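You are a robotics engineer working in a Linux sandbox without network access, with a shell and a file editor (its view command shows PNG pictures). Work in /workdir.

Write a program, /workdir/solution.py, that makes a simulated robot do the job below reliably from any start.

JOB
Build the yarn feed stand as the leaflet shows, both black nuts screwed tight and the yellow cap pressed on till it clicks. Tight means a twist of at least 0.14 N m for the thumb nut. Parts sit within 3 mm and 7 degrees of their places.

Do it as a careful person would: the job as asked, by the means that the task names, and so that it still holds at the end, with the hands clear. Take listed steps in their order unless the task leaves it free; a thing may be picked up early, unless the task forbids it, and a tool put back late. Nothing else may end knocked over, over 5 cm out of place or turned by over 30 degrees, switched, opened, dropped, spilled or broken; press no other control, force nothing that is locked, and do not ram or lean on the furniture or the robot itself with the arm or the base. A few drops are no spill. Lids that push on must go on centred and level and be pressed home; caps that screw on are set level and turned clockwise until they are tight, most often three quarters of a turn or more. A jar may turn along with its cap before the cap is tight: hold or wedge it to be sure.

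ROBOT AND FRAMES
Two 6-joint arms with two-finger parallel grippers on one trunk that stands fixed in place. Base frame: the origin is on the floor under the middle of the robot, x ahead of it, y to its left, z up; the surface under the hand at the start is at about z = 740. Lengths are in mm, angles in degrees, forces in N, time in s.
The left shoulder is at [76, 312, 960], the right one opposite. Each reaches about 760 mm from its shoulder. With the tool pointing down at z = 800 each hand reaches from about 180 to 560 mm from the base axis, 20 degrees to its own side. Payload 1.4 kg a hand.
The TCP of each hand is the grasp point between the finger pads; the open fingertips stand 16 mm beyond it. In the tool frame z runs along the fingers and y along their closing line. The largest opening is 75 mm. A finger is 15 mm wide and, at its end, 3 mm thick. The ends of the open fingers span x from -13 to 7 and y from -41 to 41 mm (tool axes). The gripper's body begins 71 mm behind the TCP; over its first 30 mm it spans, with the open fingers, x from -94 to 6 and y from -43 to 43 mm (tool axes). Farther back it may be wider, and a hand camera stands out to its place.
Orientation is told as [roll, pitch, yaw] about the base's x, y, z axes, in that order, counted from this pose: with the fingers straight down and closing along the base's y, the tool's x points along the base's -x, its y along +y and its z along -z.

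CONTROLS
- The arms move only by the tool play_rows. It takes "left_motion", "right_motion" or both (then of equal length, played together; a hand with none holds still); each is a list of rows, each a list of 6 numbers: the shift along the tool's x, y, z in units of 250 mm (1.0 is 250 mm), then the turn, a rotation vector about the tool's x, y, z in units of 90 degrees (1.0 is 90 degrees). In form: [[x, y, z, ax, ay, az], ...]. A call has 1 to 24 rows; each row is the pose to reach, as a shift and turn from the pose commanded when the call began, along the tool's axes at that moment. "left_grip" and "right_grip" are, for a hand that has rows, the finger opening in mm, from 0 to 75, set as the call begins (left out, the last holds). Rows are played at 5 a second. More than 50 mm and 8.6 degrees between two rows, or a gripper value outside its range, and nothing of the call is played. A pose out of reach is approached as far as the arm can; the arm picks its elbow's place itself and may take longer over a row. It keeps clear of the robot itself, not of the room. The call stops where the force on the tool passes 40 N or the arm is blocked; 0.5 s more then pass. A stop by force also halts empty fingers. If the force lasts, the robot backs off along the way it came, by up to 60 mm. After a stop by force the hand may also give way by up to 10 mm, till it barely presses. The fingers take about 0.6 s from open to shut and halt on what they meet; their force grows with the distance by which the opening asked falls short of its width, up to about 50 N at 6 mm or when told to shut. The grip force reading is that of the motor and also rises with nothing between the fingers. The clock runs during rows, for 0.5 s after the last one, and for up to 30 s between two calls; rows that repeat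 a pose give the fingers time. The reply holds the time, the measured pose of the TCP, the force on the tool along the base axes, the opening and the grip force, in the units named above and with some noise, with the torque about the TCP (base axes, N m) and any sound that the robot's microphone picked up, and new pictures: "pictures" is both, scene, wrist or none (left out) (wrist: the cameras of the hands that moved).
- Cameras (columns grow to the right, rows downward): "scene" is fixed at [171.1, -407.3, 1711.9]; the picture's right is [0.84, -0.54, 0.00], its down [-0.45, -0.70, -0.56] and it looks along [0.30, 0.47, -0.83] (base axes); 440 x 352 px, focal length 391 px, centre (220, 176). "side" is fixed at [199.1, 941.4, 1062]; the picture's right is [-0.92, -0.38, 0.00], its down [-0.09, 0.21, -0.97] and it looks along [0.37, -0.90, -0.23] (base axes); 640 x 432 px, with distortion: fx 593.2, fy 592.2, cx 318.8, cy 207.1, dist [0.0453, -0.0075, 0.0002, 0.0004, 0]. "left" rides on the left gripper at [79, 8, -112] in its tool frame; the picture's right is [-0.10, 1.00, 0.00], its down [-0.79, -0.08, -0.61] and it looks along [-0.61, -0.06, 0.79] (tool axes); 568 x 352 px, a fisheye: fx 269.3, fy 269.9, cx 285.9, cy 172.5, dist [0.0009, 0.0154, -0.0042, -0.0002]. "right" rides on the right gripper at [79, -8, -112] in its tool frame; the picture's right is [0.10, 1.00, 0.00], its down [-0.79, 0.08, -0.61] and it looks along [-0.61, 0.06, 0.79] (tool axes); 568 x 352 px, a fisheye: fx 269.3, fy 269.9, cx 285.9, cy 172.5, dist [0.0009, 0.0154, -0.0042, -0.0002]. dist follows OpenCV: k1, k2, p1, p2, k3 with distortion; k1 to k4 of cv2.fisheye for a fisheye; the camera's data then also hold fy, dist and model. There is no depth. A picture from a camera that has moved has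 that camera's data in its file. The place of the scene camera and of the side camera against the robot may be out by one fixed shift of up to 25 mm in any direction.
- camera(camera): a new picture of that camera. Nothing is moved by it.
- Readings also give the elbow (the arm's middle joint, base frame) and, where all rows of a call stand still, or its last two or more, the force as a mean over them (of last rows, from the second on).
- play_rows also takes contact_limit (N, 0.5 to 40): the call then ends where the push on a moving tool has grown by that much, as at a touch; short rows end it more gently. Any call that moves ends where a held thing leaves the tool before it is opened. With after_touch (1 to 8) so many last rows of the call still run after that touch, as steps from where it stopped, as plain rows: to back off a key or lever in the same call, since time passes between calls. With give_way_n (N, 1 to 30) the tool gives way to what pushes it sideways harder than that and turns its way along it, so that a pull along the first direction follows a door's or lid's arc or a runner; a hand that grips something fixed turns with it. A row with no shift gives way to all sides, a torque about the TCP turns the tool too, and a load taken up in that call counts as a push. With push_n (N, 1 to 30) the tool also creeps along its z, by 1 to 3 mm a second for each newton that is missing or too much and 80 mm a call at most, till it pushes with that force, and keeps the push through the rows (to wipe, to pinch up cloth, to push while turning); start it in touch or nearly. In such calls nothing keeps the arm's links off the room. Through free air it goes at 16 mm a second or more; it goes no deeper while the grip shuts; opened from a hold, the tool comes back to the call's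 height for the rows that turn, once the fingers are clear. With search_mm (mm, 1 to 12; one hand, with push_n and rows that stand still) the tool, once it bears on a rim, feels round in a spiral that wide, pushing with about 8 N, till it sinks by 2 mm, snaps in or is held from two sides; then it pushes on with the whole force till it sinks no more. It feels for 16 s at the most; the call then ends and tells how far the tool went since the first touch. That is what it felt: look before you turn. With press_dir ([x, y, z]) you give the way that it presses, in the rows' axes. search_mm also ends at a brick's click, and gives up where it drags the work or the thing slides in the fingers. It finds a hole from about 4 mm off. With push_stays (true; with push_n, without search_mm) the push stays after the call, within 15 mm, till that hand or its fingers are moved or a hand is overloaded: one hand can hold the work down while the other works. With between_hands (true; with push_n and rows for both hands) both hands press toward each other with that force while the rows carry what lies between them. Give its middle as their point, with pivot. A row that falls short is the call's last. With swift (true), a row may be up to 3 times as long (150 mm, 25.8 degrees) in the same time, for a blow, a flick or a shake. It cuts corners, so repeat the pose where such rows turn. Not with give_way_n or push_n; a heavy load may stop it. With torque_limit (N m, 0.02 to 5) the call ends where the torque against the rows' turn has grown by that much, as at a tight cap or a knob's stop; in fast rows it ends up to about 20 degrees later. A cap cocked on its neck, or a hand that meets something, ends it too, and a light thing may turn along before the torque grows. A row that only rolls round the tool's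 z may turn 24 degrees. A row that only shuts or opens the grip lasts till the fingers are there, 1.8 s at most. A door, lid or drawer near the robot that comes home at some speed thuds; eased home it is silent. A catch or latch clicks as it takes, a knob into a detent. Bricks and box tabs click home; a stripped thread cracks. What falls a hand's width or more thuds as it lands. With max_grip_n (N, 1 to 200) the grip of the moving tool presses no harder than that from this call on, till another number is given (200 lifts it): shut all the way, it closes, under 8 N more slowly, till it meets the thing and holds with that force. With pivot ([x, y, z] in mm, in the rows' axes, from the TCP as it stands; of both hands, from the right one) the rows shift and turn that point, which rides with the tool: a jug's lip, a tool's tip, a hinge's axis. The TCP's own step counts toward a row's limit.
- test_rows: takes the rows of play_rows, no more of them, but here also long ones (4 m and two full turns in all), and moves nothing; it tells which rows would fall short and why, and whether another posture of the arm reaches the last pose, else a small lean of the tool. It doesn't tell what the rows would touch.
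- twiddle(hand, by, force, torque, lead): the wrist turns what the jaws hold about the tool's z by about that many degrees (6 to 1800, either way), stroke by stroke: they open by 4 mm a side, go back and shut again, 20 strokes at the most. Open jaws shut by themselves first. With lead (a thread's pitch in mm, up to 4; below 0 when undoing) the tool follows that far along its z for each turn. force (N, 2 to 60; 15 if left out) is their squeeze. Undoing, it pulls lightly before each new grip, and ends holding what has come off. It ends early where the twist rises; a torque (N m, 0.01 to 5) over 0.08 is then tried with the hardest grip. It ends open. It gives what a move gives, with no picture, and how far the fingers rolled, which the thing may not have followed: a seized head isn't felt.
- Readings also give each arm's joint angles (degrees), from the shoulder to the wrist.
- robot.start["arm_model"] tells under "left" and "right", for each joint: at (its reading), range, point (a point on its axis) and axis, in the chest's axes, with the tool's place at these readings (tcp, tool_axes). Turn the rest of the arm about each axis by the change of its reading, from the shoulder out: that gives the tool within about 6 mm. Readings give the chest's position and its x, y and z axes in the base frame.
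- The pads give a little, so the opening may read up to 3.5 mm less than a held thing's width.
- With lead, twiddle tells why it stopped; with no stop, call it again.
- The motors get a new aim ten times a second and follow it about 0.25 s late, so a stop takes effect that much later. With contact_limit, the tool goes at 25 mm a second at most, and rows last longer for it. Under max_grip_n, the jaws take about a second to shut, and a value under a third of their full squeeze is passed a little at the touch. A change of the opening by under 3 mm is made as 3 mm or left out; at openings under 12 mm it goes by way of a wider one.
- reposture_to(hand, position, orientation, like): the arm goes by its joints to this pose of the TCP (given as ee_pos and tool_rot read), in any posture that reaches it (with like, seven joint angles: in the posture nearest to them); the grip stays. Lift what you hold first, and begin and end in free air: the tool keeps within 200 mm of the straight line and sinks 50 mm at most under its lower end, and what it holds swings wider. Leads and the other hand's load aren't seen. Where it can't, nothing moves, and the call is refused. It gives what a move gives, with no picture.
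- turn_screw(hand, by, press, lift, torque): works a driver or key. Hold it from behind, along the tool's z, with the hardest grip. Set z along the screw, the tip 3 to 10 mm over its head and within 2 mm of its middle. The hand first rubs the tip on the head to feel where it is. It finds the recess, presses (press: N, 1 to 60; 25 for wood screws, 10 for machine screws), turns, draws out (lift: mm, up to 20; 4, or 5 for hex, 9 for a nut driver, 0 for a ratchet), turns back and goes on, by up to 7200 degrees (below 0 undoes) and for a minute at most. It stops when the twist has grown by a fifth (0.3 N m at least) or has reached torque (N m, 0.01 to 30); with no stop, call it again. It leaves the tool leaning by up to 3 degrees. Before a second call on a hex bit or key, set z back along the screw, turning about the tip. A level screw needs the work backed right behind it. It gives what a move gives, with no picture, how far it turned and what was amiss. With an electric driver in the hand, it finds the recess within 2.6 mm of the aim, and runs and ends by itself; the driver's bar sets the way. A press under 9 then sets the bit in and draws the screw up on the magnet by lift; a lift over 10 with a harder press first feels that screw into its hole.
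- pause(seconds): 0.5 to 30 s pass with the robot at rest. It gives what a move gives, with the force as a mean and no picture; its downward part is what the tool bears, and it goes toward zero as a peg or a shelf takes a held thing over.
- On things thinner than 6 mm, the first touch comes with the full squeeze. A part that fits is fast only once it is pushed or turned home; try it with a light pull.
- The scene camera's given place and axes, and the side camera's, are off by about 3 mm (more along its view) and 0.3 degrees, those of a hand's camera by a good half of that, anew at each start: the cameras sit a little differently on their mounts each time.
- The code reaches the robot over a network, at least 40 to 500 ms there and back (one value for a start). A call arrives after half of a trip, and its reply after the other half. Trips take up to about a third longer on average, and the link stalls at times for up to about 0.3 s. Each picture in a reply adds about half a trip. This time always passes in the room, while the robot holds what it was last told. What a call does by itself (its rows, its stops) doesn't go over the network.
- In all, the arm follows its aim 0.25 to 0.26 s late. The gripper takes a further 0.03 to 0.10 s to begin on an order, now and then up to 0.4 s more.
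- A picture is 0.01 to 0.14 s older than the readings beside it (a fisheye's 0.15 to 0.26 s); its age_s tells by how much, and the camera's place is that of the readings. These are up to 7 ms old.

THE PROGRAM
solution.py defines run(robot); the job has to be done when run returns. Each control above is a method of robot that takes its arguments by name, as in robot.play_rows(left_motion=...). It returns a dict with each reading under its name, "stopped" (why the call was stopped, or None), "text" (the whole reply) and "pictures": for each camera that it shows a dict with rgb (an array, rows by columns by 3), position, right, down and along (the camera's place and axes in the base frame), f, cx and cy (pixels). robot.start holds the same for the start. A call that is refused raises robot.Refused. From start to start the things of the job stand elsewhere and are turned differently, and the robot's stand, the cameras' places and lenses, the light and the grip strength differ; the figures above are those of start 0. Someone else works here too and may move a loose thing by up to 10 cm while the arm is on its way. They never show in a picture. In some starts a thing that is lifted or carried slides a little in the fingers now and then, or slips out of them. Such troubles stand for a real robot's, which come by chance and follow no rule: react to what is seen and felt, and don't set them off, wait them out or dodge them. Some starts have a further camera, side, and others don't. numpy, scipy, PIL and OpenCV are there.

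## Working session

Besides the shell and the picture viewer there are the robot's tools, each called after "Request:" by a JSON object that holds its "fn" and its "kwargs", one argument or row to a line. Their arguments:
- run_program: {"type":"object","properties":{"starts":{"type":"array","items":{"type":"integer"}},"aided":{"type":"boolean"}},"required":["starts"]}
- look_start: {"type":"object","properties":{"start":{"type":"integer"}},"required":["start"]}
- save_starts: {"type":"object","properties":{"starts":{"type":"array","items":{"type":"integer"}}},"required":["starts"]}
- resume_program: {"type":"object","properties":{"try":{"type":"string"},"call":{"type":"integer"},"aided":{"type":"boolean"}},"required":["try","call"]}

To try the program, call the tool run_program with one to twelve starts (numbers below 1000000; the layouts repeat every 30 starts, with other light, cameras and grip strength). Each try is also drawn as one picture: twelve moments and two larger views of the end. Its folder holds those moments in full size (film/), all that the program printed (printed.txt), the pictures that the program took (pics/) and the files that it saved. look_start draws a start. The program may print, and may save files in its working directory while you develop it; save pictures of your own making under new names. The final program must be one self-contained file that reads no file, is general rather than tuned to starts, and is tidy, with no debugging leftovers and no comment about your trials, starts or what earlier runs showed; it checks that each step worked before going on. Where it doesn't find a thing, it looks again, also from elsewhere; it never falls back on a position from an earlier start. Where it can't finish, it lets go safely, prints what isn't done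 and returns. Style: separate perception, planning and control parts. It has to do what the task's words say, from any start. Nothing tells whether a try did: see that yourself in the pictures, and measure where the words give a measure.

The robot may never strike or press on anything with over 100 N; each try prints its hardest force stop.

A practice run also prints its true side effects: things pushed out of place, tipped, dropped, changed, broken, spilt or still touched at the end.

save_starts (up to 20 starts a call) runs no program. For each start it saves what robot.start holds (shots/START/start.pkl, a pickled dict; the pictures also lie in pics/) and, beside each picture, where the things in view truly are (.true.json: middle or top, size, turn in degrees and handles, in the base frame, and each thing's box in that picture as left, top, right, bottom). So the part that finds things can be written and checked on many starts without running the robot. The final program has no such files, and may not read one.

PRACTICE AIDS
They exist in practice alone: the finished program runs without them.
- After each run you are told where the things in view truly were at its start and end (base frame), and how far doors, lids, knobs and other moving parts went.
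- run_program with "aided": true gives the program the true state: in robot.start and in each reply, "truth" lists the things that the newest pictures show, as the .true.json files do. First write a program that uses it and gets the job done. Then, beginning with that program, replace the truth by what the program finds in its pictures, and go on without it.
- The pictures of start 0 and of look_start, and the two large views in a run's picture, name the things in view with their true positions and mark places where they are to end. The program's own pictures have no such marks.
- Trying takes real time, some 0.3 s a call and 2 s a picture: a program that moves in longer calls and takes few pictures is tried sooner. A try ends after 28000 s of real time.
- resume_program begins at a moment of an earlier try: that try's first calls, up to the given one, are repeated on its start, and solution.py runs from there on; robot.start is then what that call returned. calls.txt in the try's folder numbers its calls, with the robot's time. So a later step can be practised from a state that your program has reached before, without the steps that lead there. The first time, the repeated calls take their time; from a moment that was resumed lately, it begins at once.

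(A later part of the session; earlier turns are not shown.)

View /workdir/tmp/sd0.png

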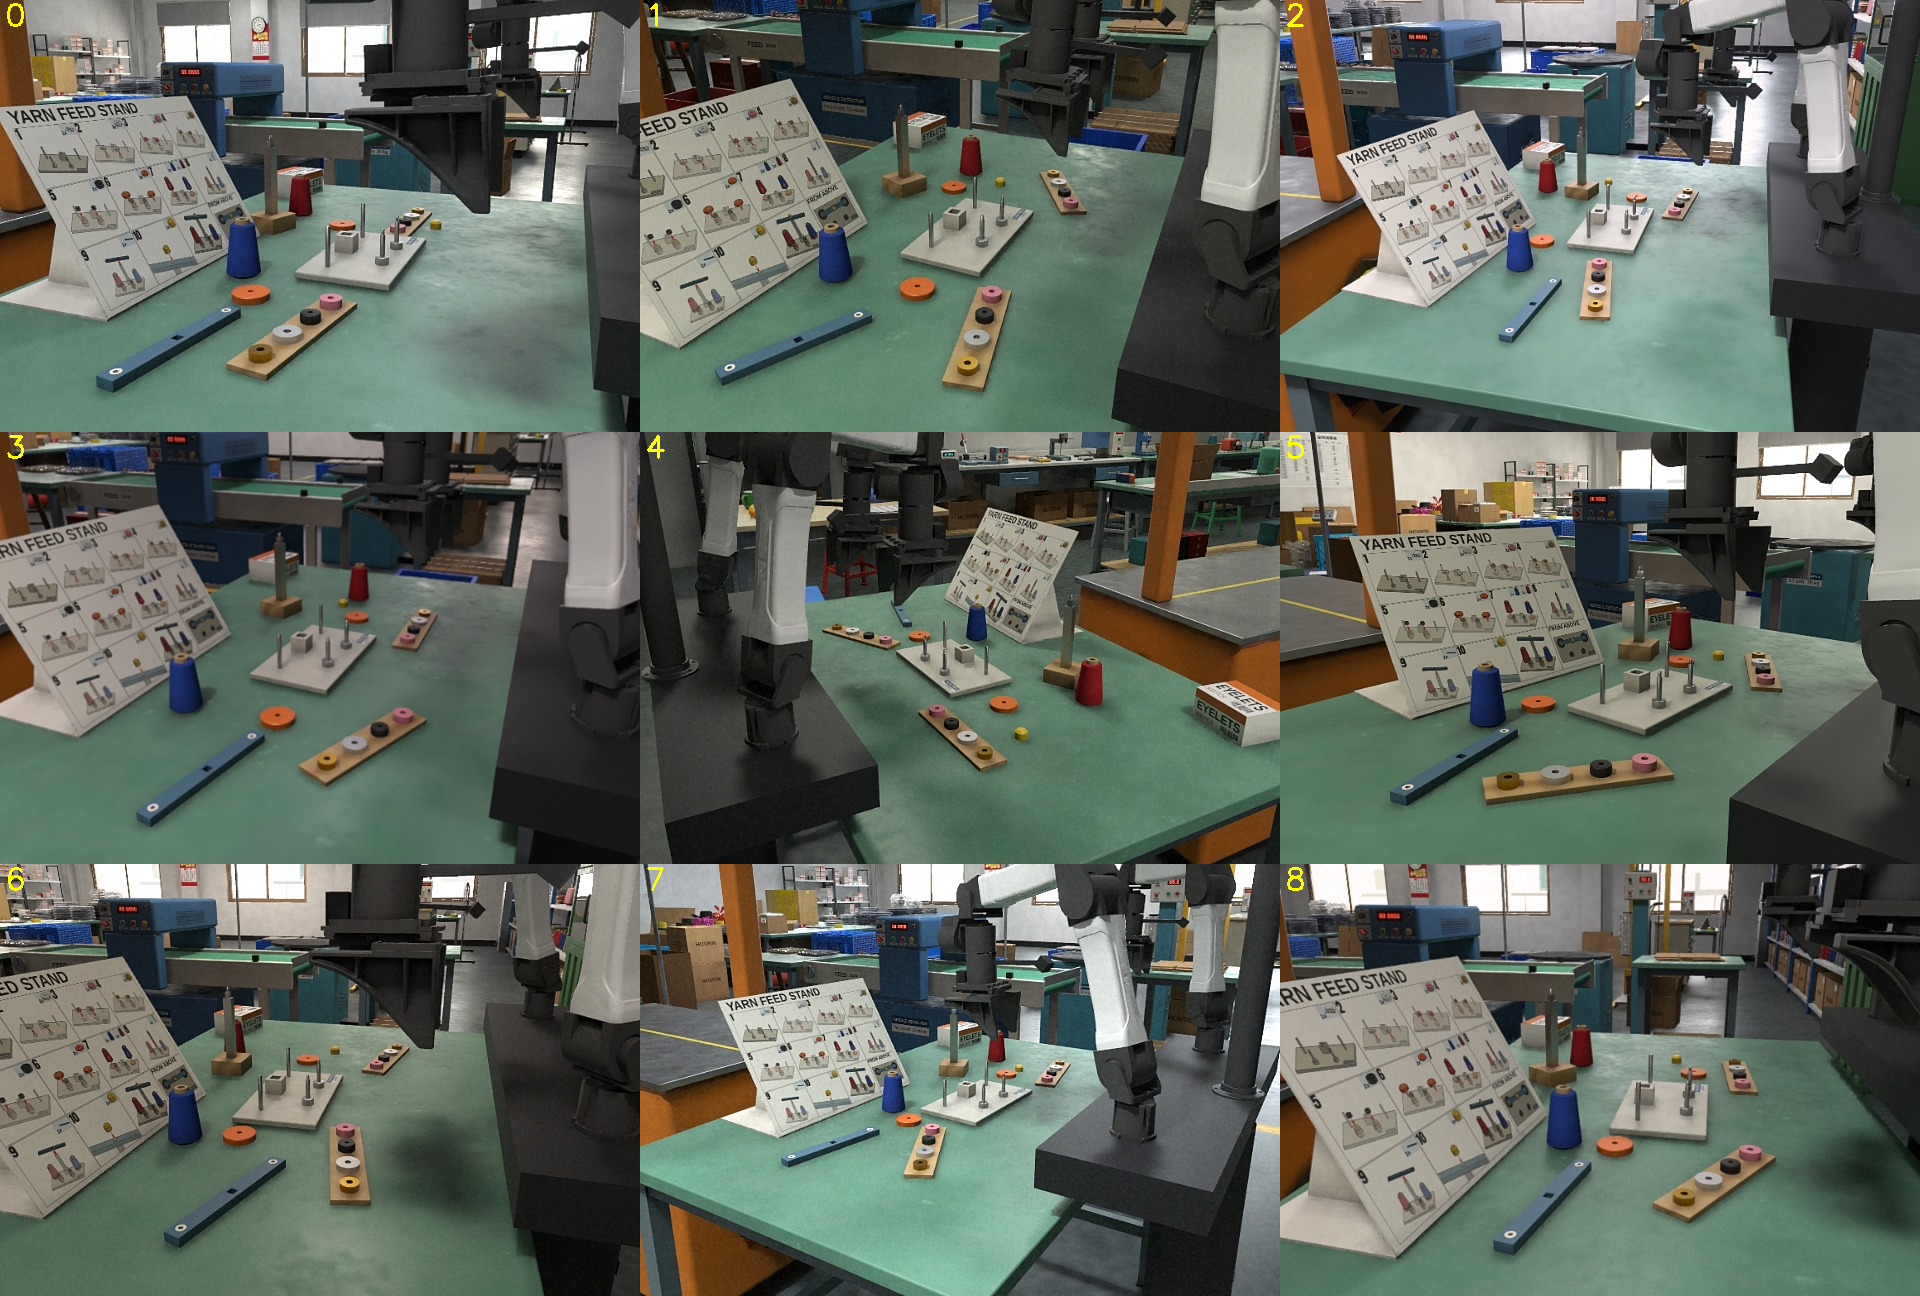

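View /workdir/tmp/sc1.png

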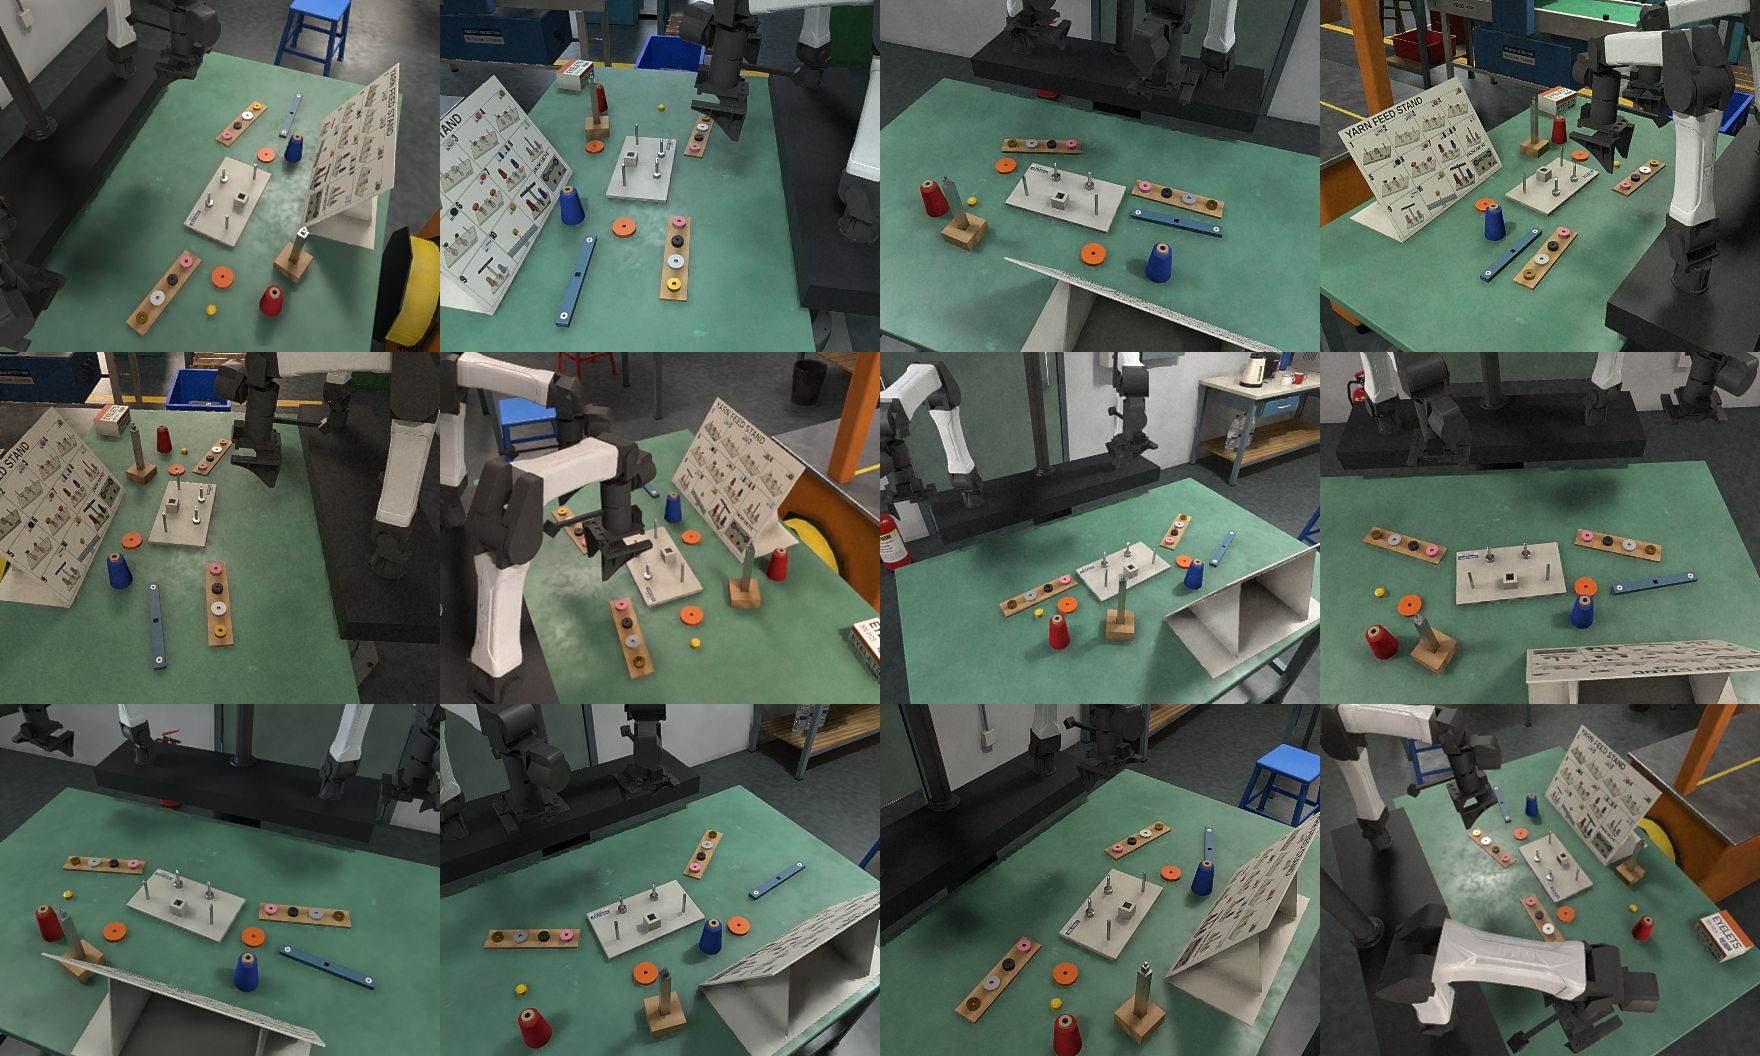

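```bash
cd /workdir && cat > tmp/truth.py <<'E'
import json,glob,pickle,numpy as np
def things(i):
    out=[]
    for f in sorted(glob.glob(f'/workdir/shots/{i}/pics/*.true.json')):
        for t in json.load(open(f))['things']:
            if not any(o['name']==t['name'] and o['centre']==t['centre'] for o in out): out.append(t)
    return out
if __name__=='__main__':
    import collections
    D=collections.defaultdict(list)
    for i in range(30):
        T=things(i)
        b=[t for t in T if t['name']=='feed stand base'][0]
        for t in T:
            side='' if t['name'] in('feed stand base','square mast','guide bar','mast cap') else ('L' if t['centre'][1]>b['centre'][1] else 'R')
            D[t['name']+side].append(t['centre']+[t['yaw']]+t['size']+t['foot_top_z'])
        print(i,len(T),b['centre'],b['yaw'],[ (t['name'][:6],t['centre'][:2],t['yaw']) for t in T if t['name'] in('square mast','guide bar','yarn cone','mast cap')])
    np.set_printoptions(suppress=True,linewidth=200)
    for k,v in D.items():
        v=np.array(v); print(k,len(v)); print('  ',v.min(0)); print('  ',v.max(0))
E
python3 tmp/truth.py
```

```text
0 16 [494.0, 27.0, 779.0] -89.0 [('yarn c', [734.0, -234.0], -63.0), ('yarn c', [650.0, 165.0], -128.0), ('square', [735.0, -97.0], -106.0), ('guide ', [593.0, 416.0], -96.0), ('mast c', [431.0, -228.0], -71.0)]
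1 16 [491.0, 25.0, 779.0] -92.0 [('yarn c', [620.0, -274.0], -99.0), ('yarn c', [637.0, 242.0], -100.0), ('square', [712.0, -121.0], -114.0), ('guide ', [574.0, 415.0], -118.0), ('mast c', [530.0, -228.0], -91.0)]
2 16 [505.0, 30.0, 779.0] -90.0 [('yarn c', [746.0, -201.0], -116.0), ('yarn c', [643.0, 270.0], -89.0), ('square', [643.0, -187.0], -101.0), ('guide ', [558.0, 423.0], -94.0), ('mast c', [596.0, -298.0], -60.0)]
3 16 [515.0, 32.0, 779.0] -93.0 [('yarn c', [556.0, -343.0], -125.0), ('yarn c', [645.0, 280.0], -72.0), ('square', [694.0, -180.0], -104.0), ('guide ', [513.0, 423.0], -101.0), ('mast c', [573.0, -274.0], -76.0)]
4 16 [499.0, 24.0, 779.0] -88.0 [('yarn c', [669.0, -241.0], -95.0), ('yarn c', [643.0, 162.0], -123.0), ('square', [688.0, -140.0], -61.0), ('guide ', [545.0, 419.0], -103.0), ('mast c', [474.0, -297.0], -128.0)]
5 16 [505.0, 30.0, 779.0] -90.0 [('yarn c', [661.0, -297.0], -85.0), ('yarn c', [644.0, 262.0], -98.0), ('square', [689.0, -181.0], -70.0), ('guide ', [556.0, 377.0], -77.0), ('mast c', [550.0, -266.0], -126.0)]
6 16 [524.0, 37.0, 779.0] -88.0 [('yarn c', [757.0, -216.0], -108.0), ('yarn c', [643.0, 241.0], -92.0), ('square', [711.0, -98.0], -88.0), ('guide ', [497.0, 385.0], -106.0), ('mast c', [517.0, -286.0], -69.0)]
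7 16 [492.0, 30.0, 779.0] -92.0 [('yarn c', [638.0, -323.0], -89.0), ('yarn c', [636.0, 170.0], -92.0), ('square', [675.0, -147.0], -69.0), ('guide ', [604.0, 401.0], -102.0), ('mast c', [532.0, -261.0], -109.0)]
8 16 [496.0, 31.0, 779.0] -91.0 [('yarn c', [702.0, -240.0], -119.0), ('yarn c', [633.0, 204.0], -91.0), ('square', [734.0, -106.0], -125.0), ('guide ', [607.0, 385.0], -101.0), ('mast c', [491.0, -297.0], -53.0)]
9 16 [491.0, 84.0, 779.0] -87.0 [('yarn c', [700.0, -220.0], -61.0), ('yarn c', [611.0, 350.0], -114.0), ('square', [713.0, -52.0], -59.0), ('guide ', [471.0, 426.0], -110.0), ('mast c', [546.0, -261.0], -103.0)]
10 16 [517.0, 32.0, 779.0] -94.0 [('yarn c', [627.0, -288.0], -84.0), ('yarn c', [670.0, 259.0], -88.0), ('square', [751.0, -63.0], -71.0), ('guide ', [603.0, 406.0], -71.0), ('mast c', [546.0, -235.0], -119.0)]
11 16 [501.0, 22.0, 779.0] -90.0 [('yarn c', [696.0, -178.0], -122.0), ('yarn c', [637.0, 261.0], -105.0), ('square', [707.0, -50.0], -102.0), ('guide ', [590.0, 410.0], -116.0), ('mast c', [442.0, -191.0], -66.0)]
12 16 [508.0, 27.0, 779.0] -96.0 [('yarn c', [696.0, -218.0], -113.0), ('yarn c', [637.0, 242.0], -87.0), ('square', [719.0, -100.0], -108.0), ('guide ', [590.0, 411.0], -91.0), ('mast c', [571.0, -277.0], -67.0)]
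13 16 [507.0, 27.0, 779.0] -89.0 [('yarn c', [706.0, -261.0], -66.0), ('yarn c', [637.0, 234.0], -75.0), ('square', [677.0, -131.0], -75.0), ('guide ', [575.0, 393.0], -89.0), ('mast c', [505.0, -285.0], -64.0)]
14 16 [505.0, 30.0, 779.0] -90.0 [('yarn c', [644.0, -245.0], -108.0), ('yarn c', [636.0, 292.0], -78.0), ('square', [685.0, -140.0], -95.0), ('guide ', [496.0, 300.0], -86.0), ('mast c', [601.0, -177.0], -52.0)]
15 16 [546.0, 27.0, 779.0] -92.0 [('yarn c', [684.0, -214.0], -97.0), ('yarn c', [543.0, 294.0], -61.0), ('square', [712.0, -112.0], -87.0), ('guide ', [461.0, 327.0], -90.0), ('mast c', [449.0, -176.0], -52.0)]
16 16 [516.0, 29.0, 779.0] -94.0 [('yarn c', [626.0, -297.0], -124.0), ('yarn c', [640.0, 276.0], -74.0), ('square', [674.0, -140.0], -115.0), ('guide ', [537.0, 385.0], -76.0), ('mast c', [555.0, -280.0], -80.0)]
17 16 [511.0, 30.0, 779.0] -93.0 [('yarn c', [779.0, -136.0], -91.0), ('yarn c', [639.0, 188.0], -96.0), ('square', [660.0, -163.0], -116.0), ('guide ', [631.0, 406.0], -86.0), ('mast c', [484.0, -239.0], -105.0)]
18 16 [501.0, 28.0, 779.0] -87.0 [('yarn c', [633.0, -251.0], -128.0), ('yarn c', [653.0, 175.0], -57.0), ('square', [676.0, -99.0], -125.0), ('guide ', [583.0, 379.0], -65.0), ('mast c', [529.0, -264.0], -78.0)]
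19 16 [509.0, 33.0, 779.0] -87.0 [('yarn c', [683.0, -240.0], -122.0), ('yarn c', [640.0, 195.0], -76.0), ('square', [701.0, -129.0], -121.0), ('guide ', [561.0, 384.0], -83.0), ('mast c', [547.0, -276.0], -77.0)]
20 16 [504.0, 31.0, 779.0] -96.0 [('yarn c', [697.0, -225.0], -80.0), ('yarn c', [664.0, 240.0], -105.0), ('square', [747.0, -110.0], -107.0), ('guide ', [569.0, 394.0], -96.0), ('mast c', [583.0, -264.0], -122.0)]
21 16 [494.0, 28.0, 779.0] -94.0 [('yarn c', [638.0, -304.0], -116.0), ('yarn c', [649.0, 114.0], -104.0), ('square', [739.0, -73.0], -107.0), ('guide ', [576.0, 406.0], -85.0), ('mast c', [527.0, -300.0], -107.0)]
22 16 [509.0, 32.0, 779.0] -83.0 [('yarn c', [635.0, -297.0], -88.0), ('yarn c', [645.0, 231.0], -89.0), ('square', [716.0, -176.0], -99.0), ('guide ', [592.0, 383.0], -64.0), ('mast c', [564.0, -247.0], -89.0)]
23 16 [543.0, 31.0, 779.0] -89.0 [('yarn c', [649.0, -313.0], -123.0), ('yarn c', [600.0, 305.0], -84.0), ('square', [752.0, -120.0], -81.0), ('guide ', [515.0, 404.0], -101.0), ('mast c', [680.0, -235.0], -109.0)]
24 16 [508.0, 36.0, 779.0] -88.0 [('yarn c', [618.0, -234.0], -89.0), ('yarn c', [550.0, 304.0], -111.0), ('square', [672.0, -88.0], -90.0), ('guide ', [628.0, 389.0], -84.0), ('mast c', [523.0, -289.0], -79.0)]
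25 16 [498.0, 36.0, 779.0] -89.0 [('yarn c', [621.0, -240.0], -101.0), ('yarn c', [636.0, 150.0], -71.0), ('square', [711.0, -98.0], -86.0), ('guide ', [614.0, 413.0], -98.0), ('mast c', [663.0, -167.0], -81.0)]
26 16 [538.0, 28.0, 779.0] -94.0 [('yarn c', [618.0, -285.0], -76.0), ('yarn c', [648.0, 221.0], -92.0), ('square', [690.0, -152.0], -90.0), ('guide ', [552.0, 423.0], -107.0), ('mast c', [552.0, -310.0], -110.0)]
27 16 [504.0, 36.0, 779.0] -88.0 [('yarn c', [683.0, -293.0], -129.0), ('yarn c', [631.0, 208.0], -91.0), ('square', [676.0, -137.0], -111.0), ('guide ', [579.0, 378.0], -80.0), ('mast c', [516.0, -289.0], -92.0)]
28 16 [515.0, 30.0, 779.0] -86.0 [('yarn c', [636.0, -228.0], -81.0), ('yarn c', [631.0, 215.0], -86.0), ('square', [727.0, -170.0], -92.0), ('guide ', [524.0, 396.0], -83.0), ('mast c', [611.0, -153.0], -65.0)]
29 16 [511.0, 26.0, 779.0] -89.0 [('yarn c', [571.0, -339.0], -91.0), ('yarn c', [678.0, 130.0], -110.0), ('square', [691.0, -90.0], -59.0), ('guide ', [623.0, 390.0], -112.0), ('mast c', [517.0, -244.0], -123.0)]
feed stand base 30
   [491.  22. 779. -96. 260. 150.  79. 740. 819.]
   [546.  84. 779. -83. 260. 150.  79. 740. 819.]
tension discL 30
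   [ 352.  241.  752. -125.   34.   34.    9.  748.  757.]
   [480. 369. 752. -55.  34.  34.   9. 748. 757.]
wax ringL 30
   [ 308.  135.  754. -125.   30.   30.   12.  748.  760.]
   [485. 260. 754. -55.  30.  30.  12. 748. 760.]
brass weightL 30
   [ 328.  294.  753. -125.   26.   26.   10.  748.  758.]
   [486. 424. 753. -55.  26.  26.  10. 748. 758.]
cone seatL 30
   [ 488.   84.  745. -113.   54.   54.   11.  740.  751.]
   [645. 266. 745. -65.  54.  54.  11. 740. 751.]
yarn coneR 30
   [ 556. -343.  785. -129.   54.   54.   90.  740.  830.]
   [ 779. -136.  785.  -61.   54.   54.   90.  740.  830.]
tension discR 30
   [ 357. -305.  752. -121.   34.   34.    9.  748.  757.]
   [ 488. -135.  752.  -53.   34.   34.    9.  748.  757.]
wax ringR 30
   [ 306. -197.  754. -121.   30.   30.   12.  748.  760.]
   [488. -30. 754. -53.  30.  30.  12. 748. 760.]
brass weightR 30
   [ 342. -359.  753. -121.   26.   26.   10.  748.  758.]
   [ 488. -187.  753.  -53.   26.   26.   10.  748.  758.]
cone seatR 30
   [ 450. -201.  745. -121.   54.   54.   11.  740.  751.]
   [662. -42. 745. -65.  54.  54.  11. 740. 751.]
yarn coneL 30
   [ 543.  114.  785. -128.   54.   54.   90.  740.  830.]
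   [678. 350. 785. -57.  54.  54.  90. 740. 830.]
square mast 30
   [ 643. -187.  837. -125.   18.   18.  183.  746.  929.]
   [752. -50. 837. -59.  18.  18. 183. 746. 929.]
guide bar 30
   [ 461.  300.  747. -118.  210.   24.   13.  740.  753.]
   [631. 426. 747. -64. 210.  24.  13. 740. 753.]
thumb nutL 30
   [ 330.  188.  754. -125.   26.   26.   12.  748.  760.]
   [475. 315. 754. -55.  26.  26.  12. 748. 760.]
thumb nutR 30
   [ 339. -251.  754. -121.   26.   26.   12.  748.  760.]
   [488. -83. 754. -53.  26.  26.  12. 748. 760.]
mast cap 30
   [ 431. -310.  748. -128.   22.   22.   17.  740.  757.]
   [ 680. -153.  748.  -52.   22.   22.   17.  740.  757.]
```

```bash
mkdir -p /workdir/dev && cd /workdir && cat > dev/kin.py <<'E'
import numpy as np
from scipy.spatial.transform import Rotation as Rot
R0=np.diag([-1.,1.,-1.])
def rv(v): return Rot.from_rotvec(v).as_matrix()
def logr(R): return Rot.from_matrix(R).as_rotvec()
def pose(R,p):
    T=np.eye(4); T[:3,:3]=R; T[:3,3]=p; return T
def inv(T): return pose(T[:3,:3].T,-T[:3,:3].T@T[:3,3])
def rpy2R(r): return Rot.from_euler('xyz',r,degrees=True).as_matrix()@R0
def R2rpy(R): return Rot.from_matrix(R@R0).as_euler('xyz',degrees=True)
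def tool(az,tilt,p,roll=0):
    return pose(rpy2R([roll,-tilt,az]),p)
def read(r,h): return pose(rpy2R(r[h+'_tool_rot']),r[h+'_ee_pos'])
class Kin:
    def __init__(s,start,h):
        m=start['arm_model'][h]; k=[0,1,3,4,5,6]; s.k=k
        C=np.array(start['chest axes']).T; c=np.array(start['chest position'])
        s.at=np.radians(np.array(m['at'])[k]); s.rng=np.radians(np.array(m['range'])[k])
        s.pt=np.array(m['point'])[k]@C.T+c; ax=np.array(m['axis'])[k]@C.T; s.ax=ax/np.linalg.norm(ax,axis=1)[:,None]
        s.T0=pose(Rot.from_matrix(C@np.array(m['tool_axes']).T).as_matrix(),C@np.array(m['tcp'])+c)
    def fk(s,q,full=False):
        T=np.eye(4); P=[];A=[]
        for i in range(6):
            P.append(T[:3,:3]@s.pt[i]+T[:3,3]); A.append(T[:3,:3]@s.ax[i])
            R=rv(s.ax[i]*(q[i]-s.at[i])); T=T@pose(R,s.pt[i]-R@s.pt[i])
        T=T@s.T0
        return (T,np.array(P),np.array(A)) if full else T
    def jac(s,q):
        T,P,A=s.fk(q,True)
        return T,np.vstack([np.cross(A,T[:3,3]-P).T,A.T])
    def ik(s,T,q=None):
        q=(s.at if q is None else q).copy()
        for i in range(60):
            F,J=s.jac(q); e=np.r_[T[:3,3]-F[:3,3],200*logr(T[:3,:3]@F[:3,:3].T)]
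            if np.linalg.norm(e)<.02: break
            J[3:]*=200
            d=np.linalg.solve(J.T@J+25*np.eye(6),J.T@e); d*=min(1,.3/abs(d).max())
            q=np.clip(q+d,s.rng[:,0],s.rng[:,1])
        return q,np.linalg.norm(e)
def rows_to(A,B,step=40,ang=7):
    D=inv(A)@B; w=logr(D[:3,:3]); t=D[:3,3]
    n=int(max(1,np.ceil(np.linalg.norm(t)/step),np.ceil(np.degrees(np.linalg.norm(w))/ang)))
    return [list(map(float,np.r_[t*(i+1)/n/250,w*(i+1)/n/(np.pi/2)])) for i in range(n)]
E
python3 -c "
import sys; sys.path.insert(0,'dev')
from kin import *
import pickle
np.set_printoptions(precision=1,suppress=True,linewidth=200)
s=pickle.load(open('shots/0/start.pkl','rb'))
K=Kin(s,'left')
for z in (760,800,850,940):
  for tilt in (0,10,20,30,40,50,60,70,80):
    best=None;lo=None
    for r in range(150,800,5):
        q,e=K.ik(tool(0,tilt,[60+r,300,z]))
        if e<.1:
            best=(r,np.degrees(q))
            if lo is None: lo=r
    print(z,tilt,lo,best)
"

```

```text
760 0 150 (490, array([-0. , 82.7, 19.5, 77.8, 90. ,  0. ]))
760 10 150 (530, array([-0. , 79.3, 25.5, 65.2, 90. ,  0. ]))
760 20 150 (575, array([-0. , 83. , 18.7, 58.3, 90. ,  0. ]))
760 30 185 (615, array([-0. , 81.2, 24.9, 43.9, 90. ,  0. ]))
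760 40 225 (655, array([-0. , 83.8, 23.5, 32.6, 90. ,  0. ]))
760 50 260 (690, array([-0. , 86.4, 23.7, 19.8, 90. ,  0. ]))
760 60 315 (720, array([-0. , 91.7, 19.8,  8.5, 90. ,  0. ]))
760 70 410 (740, array([-0. , 94.5, 22.1, -6.6, 90. ,  0. ]))
760 80 505 (750, array([ -0. ,  97.6,  24.6, -22.2,  90. ,   0. ]))
800 0 150 (485, array([-0. , 77.7, 20.7, 81.7, 90. ,  0. ]))
800 10 150 (525, array([-0. , 74.9, 25.4, 69.7, 90. ,  0. ]))
800 20 150 (570, array([-0. , 78. , 19.8, 62.2, 90. ,  0. ]))
800 30 150 (610, array([-0. , 75.6, 27.1, 47.3, 90. ,  0. ]))
800 40 210 (650, array([-0. , 76.9, 28.6, 34.5, 90. ,  0. ]))
800 50 260 (690, array([-0. , 82.9, 21.9, 25.2, 90. ,  0. ]))
800 60 295 (720, array([-0. , 84.8, 24.8, 10.4, 90. ,  0. ]))
800 70 370 (745, array([-0. , 91. , 20.1, -1. , 90. ,  0. ]))
800 80 475 (755, array([ -0. ,  90.8,  29.4, -20.2,  90. ,   0. ]))
850 0 150 (470, array([-0. , 67.2, 30.2, 82.6, 90. ,  0. ]))
850 10 150 (515, array([-0. , 70.2, 23.3, 76.5, 90. ,  0. ]))
850 20 150 (560, array([-0. , 73.7, 17.1, 69.2, 90. ,  0. ]))
850 30 150 (600, array([-0. , 69.4, 28.1, 52.5, 90. ,  0. ]))
850 40 150 (645, array([-0. , 73.9, 23.2, 42.9, 90. ,  0. ]))
850 50 210 (685, array([-0. , 77.6, 21.3, 31.1, 90. ,  0. ]))
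850 60 280 (720, array([-0. , 83.3, 16.5, 20.2, 90. ,  0. ]))
850 70 315 (745, array([-0. , 83.7, 23.5,  2.8, 90. ,  0. ]))
850 80 415 (760, array([ -0. ,  85.2,  29.3, -14.5,  90. ,   0. ]))
940 0 150 (425, array([-0. , 49.8, 42.5, 87.7, 90. ,  0. ]))
940 10 150 (480, array([-0. , 58. , 26.1, 85.8, 90. ,  0. ]))
940 20 150 (525, array([-0. , 59.4, 24.4, 76.3, 90. ,  0. ]))
940 30 150 (570, array([-0. , 59.5, 26.7, 63.8, 90. ,  0. ]))
940 40 150 (615, array([-0. , 60.5, 28.8, 50.6, 90. ,  0. ]))
940 50 150 (660, array([-0. , 64.1, 27.5, 38.4, 90. ,  0. ]))
940 60 160 (700, array([-0. , 67.9, 26.9, 25.2, 90. ,  0. ]))
940 70 205 (735, array([-0. , 74.1, 22.6, 13.3, 90. ,  0. ]))
940 80 305 (760, array([-0. , 78.9, 21.6, -0.5, 90. ,  0. ]))
```

```bash
cd /workdir && cat > dev/exp1.py <<'E'
import pickle,os,sys
np.set_printoptions(precision=1,suppress=True,linewidth=200)
LOG=[]
def run(robot):
    print(os.getcwd(),__file__ if '__file__' in globals() else None,[m for m in dir(robot) if not m.startswith('_')])
    S=robot.start
    K={h:Kin(S,h) for h in('left','right')}
    cmd={h:read(S,h) for h in K}
    def go(h,T,pic='wrist',**k):
        q,e=K[h].ik(T)
        rows=rows_to(cmd[h],T); rows+=[rows[-1]]
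        if e>1: print('unreach',e); return
        r=robot.play_rows(**{h+'_motion':rows},pictures=pic,**k)
        cmd[h]=T
        M=read(r,h)
        print(h,'t',r['time_s'],'cmd',T[:3,3],R2rpy(T[:3,:3]),'err',M[:3,3]-T[:3,3],np.degrees(logr(M[:3,:3]@T[:3,:3].T)),'dq',np.array(r[h+'_joint angles'])[K[h].k]-np.degrees(q),'F',r[h+'_ft_force'],r['stopped'])
        LOG.append((h,T,r))
        return r
    hl=cmd['left'].copy()
    r=go('left',tool(0,45,[560,330,960])); print(r['text']); print(list(r))
    go('left',tool(-15,50,[620,250,950]))
    go('left',tool(-25,55,[640,170,940]))
    go('left',tool(-25,55,[680,230,880]))
    go('left',tool(-15,50,[680,320,880]))
    go('left',tool(-10,30,[560,300,900]))
    go('left',tool(-30,20,[500,70,900]))
    go('left',tool(-30,10,[480,70,850]))
    go('left',tool(-30,30,[540,40,850]))
    go('left',tool(-30,40,[560,0,850]))
    go('left',tool(-20,20,[500,120,860]))
    go('left',tool(0,0,[480,280,820]))
    go('left',tool(0,0,[490,385,820]))
    go('left',tool(10,30,[600,416,820]))
    go('left',tool(0,30,[600,250,850]))
    go('left',tool(0,10,[400,300,950]))
    go('left',hl,pic='none')
    hr=cmd['right'].copy()
    go('right',tool(0,0,[450,-250,850]))
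    go('right',tool(10,0,[440,-228,800]))
    go('right',tool(10,0,[480,-170,820]))
    go('right',tool(30,20,[500,0,900]))
    go('right',tool(35,20,[490,0,850]))
    go('right',tool(35,40,[560,40,850]))
    go('right',tool(15,50,[640,-130,900]))
    go('right',tool(15,50,[690,-110,980]))
    go('right',tool(5,55,[680,-240,860]))
    go('right',tool(0,10,[400,-300,950]))
    go('right',hr,pic='both')
    pickle.dump((S,LOG),open('log.pkl','wb'))
E
cat dev/kin.py dev/exp1.py > solution.py
```

```text
(no output)
```

Request:
{"fn": "run_program", "kwargs": {
  "starts": [0],
  "aided": true
}}

```text
start 0: the program ran to its end; ended at 50 s after 27 calls; force stops 0; side effects: none; picture: runs/003_start0/film.png
truly, at the start (base frame, mm): feed stand base middle [494.0, 27.0, 779.0], turned -89.0 degrees; tension disc middle [480.0, 360.0, 752.0], turned -96.0 degrees; wax ring middle [469.0, 250.0, 754.0], turned -96.0 degrees; brass weight middle [486.0, 414.0, 753.0], turned -96.0 degrees; cone seat middle [590.0, 250.0, 745.0], turned -100.0 degrees; yarn cone middle [734.0, -234.0, 785.0], turned -63.0 degrees; tension disc middle [488.0, -258.0, 752.0], turned -90.0 degrees; wax ring middle [488.0, -148.0, 754.0], turned -90.0 degrees; brass weight middle [488.0, -313.0, 753.0], turned -90.0 degrees; cone seat middle [606.0, -158.0, 745.0], turned -90.0 degrees; yarn cone middle [650.0, 165.0, 785.0], turned -128.0 degrees; square mast middle [735.0, -97.0, 837.0], turned -106.0 degrees; guide bar middle [593.0, 416.0, 747.0], turned -96.0 degrees; thumb nut middle [475.0, 305.0, 754.0], turned -96.0 degrees; thumb nut middle [488.0, -203.0, 754.0], turned -90.0 degrees; mast cap middle [431.0, -228.0, 748.0], turned -71.0 degrees
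truly, at the end (base frame, mm): feed stand base middle [494.0, 27.0, 779.0], turned -89.0 degrees; tension disc middle [480.0, 360.0, 752.0], turned -96.0 degrees; wax ring middle [469.0, 250.0, 754.0], turned -96.0 degrees; brass weight middle [486.0, 414.0, 753.0], turned -96.0 degrees; cone seat middle [590.0, 250.0, 745.0], turned -100.0 degrees; yarn cone middle [734.0, -234.0, 785.0], turned -63.0 degrees; tension disc middle [488.0, -258.0, 752.0], turned -90.0 degrees; wax ring middle [488.0, -148.0, 754.0], turned -90.0 degrees; brass weight middle [488.0, -313.0, 753.0], turned -90.0 degrees; cone seat middle [606.0, -158.0, 745.0], turned -90.0 degrees; yarn cone middle [650.0, 165.0, 785.0], turned -128.0 degrees; square mast middle [735.0, -97.0, 837.0], turned -106.0 degrees; guide bar middle [593.0, 416.0, 747.0], turned -96.0 degrees; thumb nut middle [475.0, 305.0, 754.0], turned -96.0 degrees; thumb nut middle [488.0, -203.0, 754.0], turned -90.0 degrees; mast cap middle [431.0, -228.0, 748.0], turned -71.0 degrees
 -20.] err [  1.9  -1.6 -11.9] [-0.2  0.5 -0.7] dq [-0.   1.6 -0.1 -1.2 -0.6 -0.6] F [5.0, -1.9, -0.5] None
left t 21.2 cmd [480. 280. 820.] [0. 0. 0.] err [1.4 1.1 4.2] [ 0.2 -0.9 -0.3] dq [-0.1 -0.9  0.5 -0.4  0.2 -0.3] F [-4.7, 1.5, -0.4] None
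left t 22.8 cmd [490. 385. 820.] [0. 0. 0.] err [-1.7  2.6  6.2] [ 0.5 -1.   1.1] dq [-0.3 -2.1  2.2 -1.2  0.3  0.8] F [-6.0, -0.4, 0.6] None
left t 24.8 cmd [600. 416. 820.] [  0. -30.  10.] err [-1.4 -2.  -2.3] [ 0.6  0.9 -0.8] dq [ 0.4  0.4 -0.6  1.   0.6 -0.7] F [2.8, 0.4, 1.4] None
left t 26.8 cmd [600. 250. 850.] [  0. -30.   0.] err [ -6.4  -2.8 -22.9] [-0.2  2.1 -1.1] dq [ 0.1  1.9  1.3 -1.3 -0.9 -0.6] F [-0.4, 0.6, -2.1] None
left t 29.0 cmd [400. 300. 950.] [  0. -10.   0.] err [ 6.3  1.2 -4.4] [ 0.6 -0.6  0.4] dq [-0.   1.  -0.2 -1.2  0.6  0.3] F [2.7, -0.1, -0.1] None
left t 31.2 cmd [251.6 475.4 969.5] [0.  0.3 0.5] err [ 1.   1.6 -3.8] [-0.3 -0.   1.1] dq [-0.4  0.7  0.2 -0.6 -0.3  0.7] F [0.7, 1.0, 1.2] None
right t 33.7 cmd [ 450. -250.  850.] [0. 0. 0.] err [1.2 1.1 3.9] [ 0.3 -0.6  0.7] dq [ 0.1 -0.6  0.1  0.  -0.2 -0.6] F [-4.0, -0.9, -0.1] None
right t 35.1 cmd [ 440. -228.  800.] [ 0.  0. 10.] err [1.9 2.7 7.5] [ 0.4 -0.3 -0.8] dq [ 0.1 -0.7 -0.8  1.1 -0.3  0.9] F [0.0, 1.1, 0.7] None
right t 36.5 cmd [ 480. -170.  820.] [ 0.  0. 10.] err [2.  1.1 5.4] [ 0.8 -1.5  0.8] dq [ 0.  -1.8  1.8 -1.6 -0.3 -0.7] F [-5.1, -1.5, -0.4] None
right t 38.5 cmd [500.   0. 900.] [  0. -20.  30.] err [-1.4  2.5  7.3] [ 1.5 -0.5 -0.3] dq [-0.  -2.3  2.8 -1.8 -0.8  0.7] F [-5.3, -3.7, -2.4] None
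right t 39.9 cmd [490.   0. 850.] [ -0. -20.  35.] err [ -5.6  -6.3 -15.1] [-1.7  2.  -1.2] dq [-0.1  1.3  0.6  0.6  0.6  1. ] F [4.9, 2.5, -0.8] None
right t 41.7 cmd [560.  40. 850.] [ -0. -40.  35.] err [-2.3  0.1  1.1] [-0.5  0.4 -0.4] dq [ 0.3 -0.1 -0.3  1.   0.7  0.4] F [3.1, 2.2, 1.3] None
right t 43.6 cmd [ 640. -130.  900.] [  0. -50.  15.] err [ -3.4  -3.2 -17.6] [-0.8  2.3  0.5] dq [-0.3  1.6 -0.2  1.  -0.4 -0.6] F [5.1, 1.7, -0.8] None
unreach 10.303652860717952
right t 45.4 cmd [ 680. -240.  860.] [  0. -55.   5.] err [-0.8 -2.1  9.8] [-0.2 -0.2 -0.1] dq [-0.2 -1.3  0.1  1.   0.1 -0.2] F [-1.9, 0.0, 1.2] None
right t 48.0 cmd [ 400. -300.  950.] [  0. -10.   0.] err [ 5.8 -1.  -3.8] [-0.4 -0.5 -0.2] dq [-0.   0.8 -0.2 -1.1  0.5  0.1] F [2.7, -0.1, 0.8] None
right t 50.0 cmd [ 271.6 -448.3  970.3] [ 0.3  1.  -0.6] err [ 5.1 -2.3 -4.7] [ 0.2 -0.2 -1.1] dq [-0.2  1.2 -0.4 -1.  -0.3  0.9] F [3.0, -1.1, 0.5] None
```

```bash
cd /workdir && ls runs/003_start0 runs/003_start0/pics | head -40; head -c 4500 runs/003_start0/printed.txt; cat runs/003_start0/calls.txt | head -5
```

```text
runs/003_start0:
calls.txt
film
film.png
log.pkl
pics
printed.txt
solution.py

runs/003_start0/pics:
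000_left.json
000_left.png
000_right.json
000_right.png
000_scene.json
000_scene.png
000_side.json
000_side.png
001_left.json
001_left.png
002_left.json
002_left.png
003_left.json
003_left.png
005_left.json
005_left.png
006_left.json
006_left.png
007_left.json
007_left.png
008_left.json
008_left.png
010_left.json
010_left.png
011_left.json
011_left.png
012_left.json
012_left.png
013_left.json
013_left.png
/workdir/runs/003_start0 solution.py ['Refused', 'start']
left t 2.7 cmd [560. 330. 960.] [  0. -45.   0.] err [-8.1  0.  -1.7] [-0.2  1.2 -0.8] dq [-0.2 -0.8  0.8  1.3 -0.9 -0.8] F [-3.3, 0.6, -1.6] None
time_s: 2.7
left_ee_pos: [551.9, 330.0, 958.3]
left_tool_rot: [-0.3, -43.8, -0.6]
left_ft_force: [-3.3, 0.6, -1.6]
left_wrist_torque: [0.01, 0.05, -0.05]
left_gripper_width: 74.9
left_grasp_force: 0.1
left_joint angles: [-4.4, 20.1, 0.0, 94.0, 22.2, 86.2, -3.7]
left_elbow: [171.0, 308.9, 1208.0]
right_ee_pos: [271.7, -448.3, 970.2]
right_tool_rot: [0.3, 1.0, -0.7]
right_ft_force: [-0.2, -0.1, 0.4]
right_wrist_torque: [-0.02, -0.04, -0.04]
right_gripper_width: 74.9
right_grasp_force: 0.1
right_joint angles: [-30.1, 6.1, 0.0, 100.6, 74.4, 90.3, -29.4]
right_elbow: [102.0, -324.0, 1223.1]
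left joints allow a turn about the tool's z of: [110.0, -120.0]
chest position: [-0.1, 0.1, 960.0]
chest axes: [[1.0, 0.0, 0.0], [0.0, 1.0, 0.0], [0.0, 0.0, 1.0]]
['stopped', 'text', 'time_s', 'left_ee_pos', 'left_tool_rot', 'left_ft_force', 'left_wrist_torque', 'left_gripper_width', 'left_grasp_force', 'left_joint angles', 'left_elbow', 'right_ee_pos', 'right_tool_rot', 'right_ft_force', 'right_wrist_torque', 'right_gripper_width', 'right_grasp_force', 'right_joint angles', 'right_elbow', "left joints allow a turn about the tool's z of", 'chest position', 'chest axes', 'truth', 'pictures']
left t 4.3 cmd [620. 250. 950.] [ -0. -50. -15.] err [-6.3  4.1  1.3] [-0.   0.7  1.1] dq [-0.3 -1.1  1.   0.7  0.6  0.6] F [-3.9, -0.2, -0.3] None
left t 5.8 cmd [640. 170. 940.] [ -0. -55. -25.] err [-5.5  3.8  1.5] [0.1 0.7 1.2] dq [-0.  -1.2  1.2  0.5  0.9  0.6] F [-4.2, 2.0, -0.4] None
left t 7.4 cmd [680. 230. 880.] [ -0. -55. -25.] err [-5.4  1.6  2.5] [0.2 1.  1.4] dq [ 0.2 -1.3  1.   1.   1.2  0.8] F [-4.4, -0.1, 0.7] None
left t 9.0 cmd [680. 320. 880.] [ -0. -50. -15.] err [ 2.6  0.3 13.8] [-0.5 -1.6 -0.1] dq [-0.2 -1.2 -0.1 -0.4 -0.6  0.3] F [-4.0, -0.1, 0.6] None
left t 10.8 cmd [560. 300. 900.] [ -0. -30. -10.] err [ 2.7  3.2 -8.5] [-0.4 -0.3 -0.5] dq [-0.5  0.8  0.8 -1.9 -0.8 -0.8] F [2.5, -0.3, -0.4] None
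left t 13.0 cmd [500.  70. 900.] [  0. -20. -30.] err [-0.4 -1.6  4.1] [-1.  -0.7 -1.1] dq [-0.  -1.3  1.4 -1.2 -0.9 -0.9] F [-4.5, 2.3, -1.3] None
left t 14.4 cmd [480.  70. 850.] [  0. -10. -30.] err [-0.6  1.   0.4] [-0.9 -0.  -0.1] dq [-0.3 -0.9  1.5 -1.1 -0.9 -0.4] F [-4.3, 2.4, -0.6] None
left t 16.0 cmd [540.  40. 850.] [ -0. -30. -30.] err [ -4.    3.  -14.5] [ 1.   1.7 -0.1] dq [-0.1  1.5 -0.   0.5 -0.1 -0.1] F [4.5, -2.9, -0.1] None
left t 17.4 cmd [560.   0. 850.] [ -0. -40. -30.] err [-2.7  0.6 -7.6] [ 0.6  1.2 -0.6] dq [ 0.   0.9 -0.5  0.8 -0.5 -0.5] F [2.9, -1.3, 0.8] None
left t 19.2 cmd [500. 120. 860.] [ -0. -20. -20.] err [  1.9  -1.6 -11.9] [-0.2  0.5 -0.7] dq [-0.   1.6 -0.1 -1.2 -0.6 -0.6] F [5.0, -1.9, -0.5] None
left t 21.2 cmd [480. 280. 820.] [0. 0. 0.] err [1.4 1.1 4.2] [ 0.2 -0.9 -0.3] dq [-0.1 -0.9  0.5 -0.4  0.2 -0.3] F [-4.7, 1.5, -0.4] None
left t 22.8 cmd [490. 385. 820.] [0. 0. 0.] err [-1.7  2.6  6.2] [ 0.5 -1.   1.1] dq [-0.3 -2.1  2.2 -1.2  0.3  0.8] F [-6.0, -0.4, 0.6] None
left t 24.8 cmd [600. 416. 820.] [  0. -30.  10.] err [-1.4 -2.  -2.3] [ 0.6  0.9 -0.8] dq [ 0.4  0.4 -0.6  1.   0.6 -0.7] F [2.8, 0.4, 1.4] None
left t 26.8 cmd [600. 250. 850.] [  0. -30.   0.] err [ -6.4  -2.8 -22.9] [-0.2  2.1 -1.1] dq [ 0.1  1.9  1.3 -1.3 -0.9 -0.6] F [-0.4, 0.6, -2.1] None
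left t 29.0 cmd [400. 300. 950.] [  0. -10.   0.] err [ 6.3  1.2 -4.4] [ 0.6 -0.6  0.4] dq [-0.   1.  -0.2 -1.2  0.6  0.3] F [2.7, -0.1, -0.1] None
left t 31.2 cmd [251.6 475.4 969.5] [0.  0.3 0.5] err [ 1.   1.6 -3.8] [-0.3 -0.   1.1] dq [-0.4  0.7  0.2 -0.6 -0.3  0.7] F [0.7, 1.0, 1.2] None
right t 33.7 cmd [ 450. -250.  850.] [0. 0. 0.] err [1.2 1.1 3.9] [ 0.3 -0.6  0.7] dq [ 0.1 -0.6  0.1  0.  -0.2 -0.6] F [-4.0, -0.9, -0.1] None
right t 35.1 cmd [ 440. -228.  800.] [ 0.  0. 10.] err [1.9 2.7 7.5] [ 0.4 -0.3 -0.8] dq [ 0.1 -0.7 -0.8  1.1 -0.3  0.9] F [0.0, 1.1, 0.7] None
right t 36.5 cmd [ 480. -170.  820.] [ 0.  0. 10.] err [2.  1.1 5.4] [ 0.8 -1.5  0.8] dq [ 0.  -1.8  1.8 -1.6 -0.3 -0.7] F [-5.1, -1.5, -0.4] None
right t 38.5 cmd [500.   0. 900.] [  0. -20.  30.] err [-1.4  2.5  7.3] [ 1.5 -0.5 -0.3] dq [-0.  -2.3  2.8 -1.8 -0.8  0.7] F [-5.3, -3.7, -2.4] None
right t 39.9 cmd [490.   0. 850.] [ -0. -20.  35.] err [ -5.6  -6.3 -15.1] [-1.7  2.  -1.2] dq [-0.1  1.3  0.6  0.6  0.6  1. ] F [4.9, 2.5, -0.8] None
right t 41.7 cmd [561 2.7 s play_rows
2 4.3 s play_rows
3 5.8 s play_rows
4 7.4 s play_rows
5 9.0 s play_rows
```

```bash
cd /workdir && cat > dev/mont.py <<'E'
import sys,cv2,numpy as np,glob,os
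def mont(files,out,cols=3,scale=1.0,flip=True):
    ims=[]
    for f in files:
        im=cv2.imread(f)
        if flip and ('left' in f or 'right' in f): im=np.ascontiguousarray(im[::-1,::-1])
        im=cv2.resize(im,(int(568*scale),int(352*scale)),interpolation=cv2.INTER_CUBIC)
        cv2.putText(im,os.path.basename(f)[:-4],(5,20),0,.6,(0,255,255),2); ims.append(im)
    while len(ims)%cols: ims.append(ims[0]*0)
    cv2.imwrite(out,np.vstack([np.hstack(ims[i:i+cols]) for i in range(0,len(ims),cols)]))
if __name__=='__main__':
    d=sys.argv[1]; cols=int(sys.argv[2]); sc=float(sys.argv[3])
    fs=[]
    for n in sys.argv[4:]: fs+=sorted(glob.glob(f'{d}/pics/{n}*.png'))
    mont(fs,'/workdir/tmp/m.png',cols,sc)
E
ls runs/003_start0/pics/*.png | xargs -n1 basename | tr '\n' ' '; python3 dev/mont.py runs/003_start0 2 1.6 001 002 003 005
```

```text
000_left.png 000_right.png 000_scene.png 000_side.png 001_left.png 002_left.png 003_left.png 005_left.png 006_left.png 007_left.png 008_left.png 010_left.png 011_left.png 012_left.png 013_left.png 015_left.png 016_left.png 017_left.png 019_left.png 020_left.png 023_right.png 024_right.png 025_right.png 027_right.png 028_right.png 029_right.png 031_right.png 032_right.png 033_right.png 035_right.png 035_scene.png 
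```

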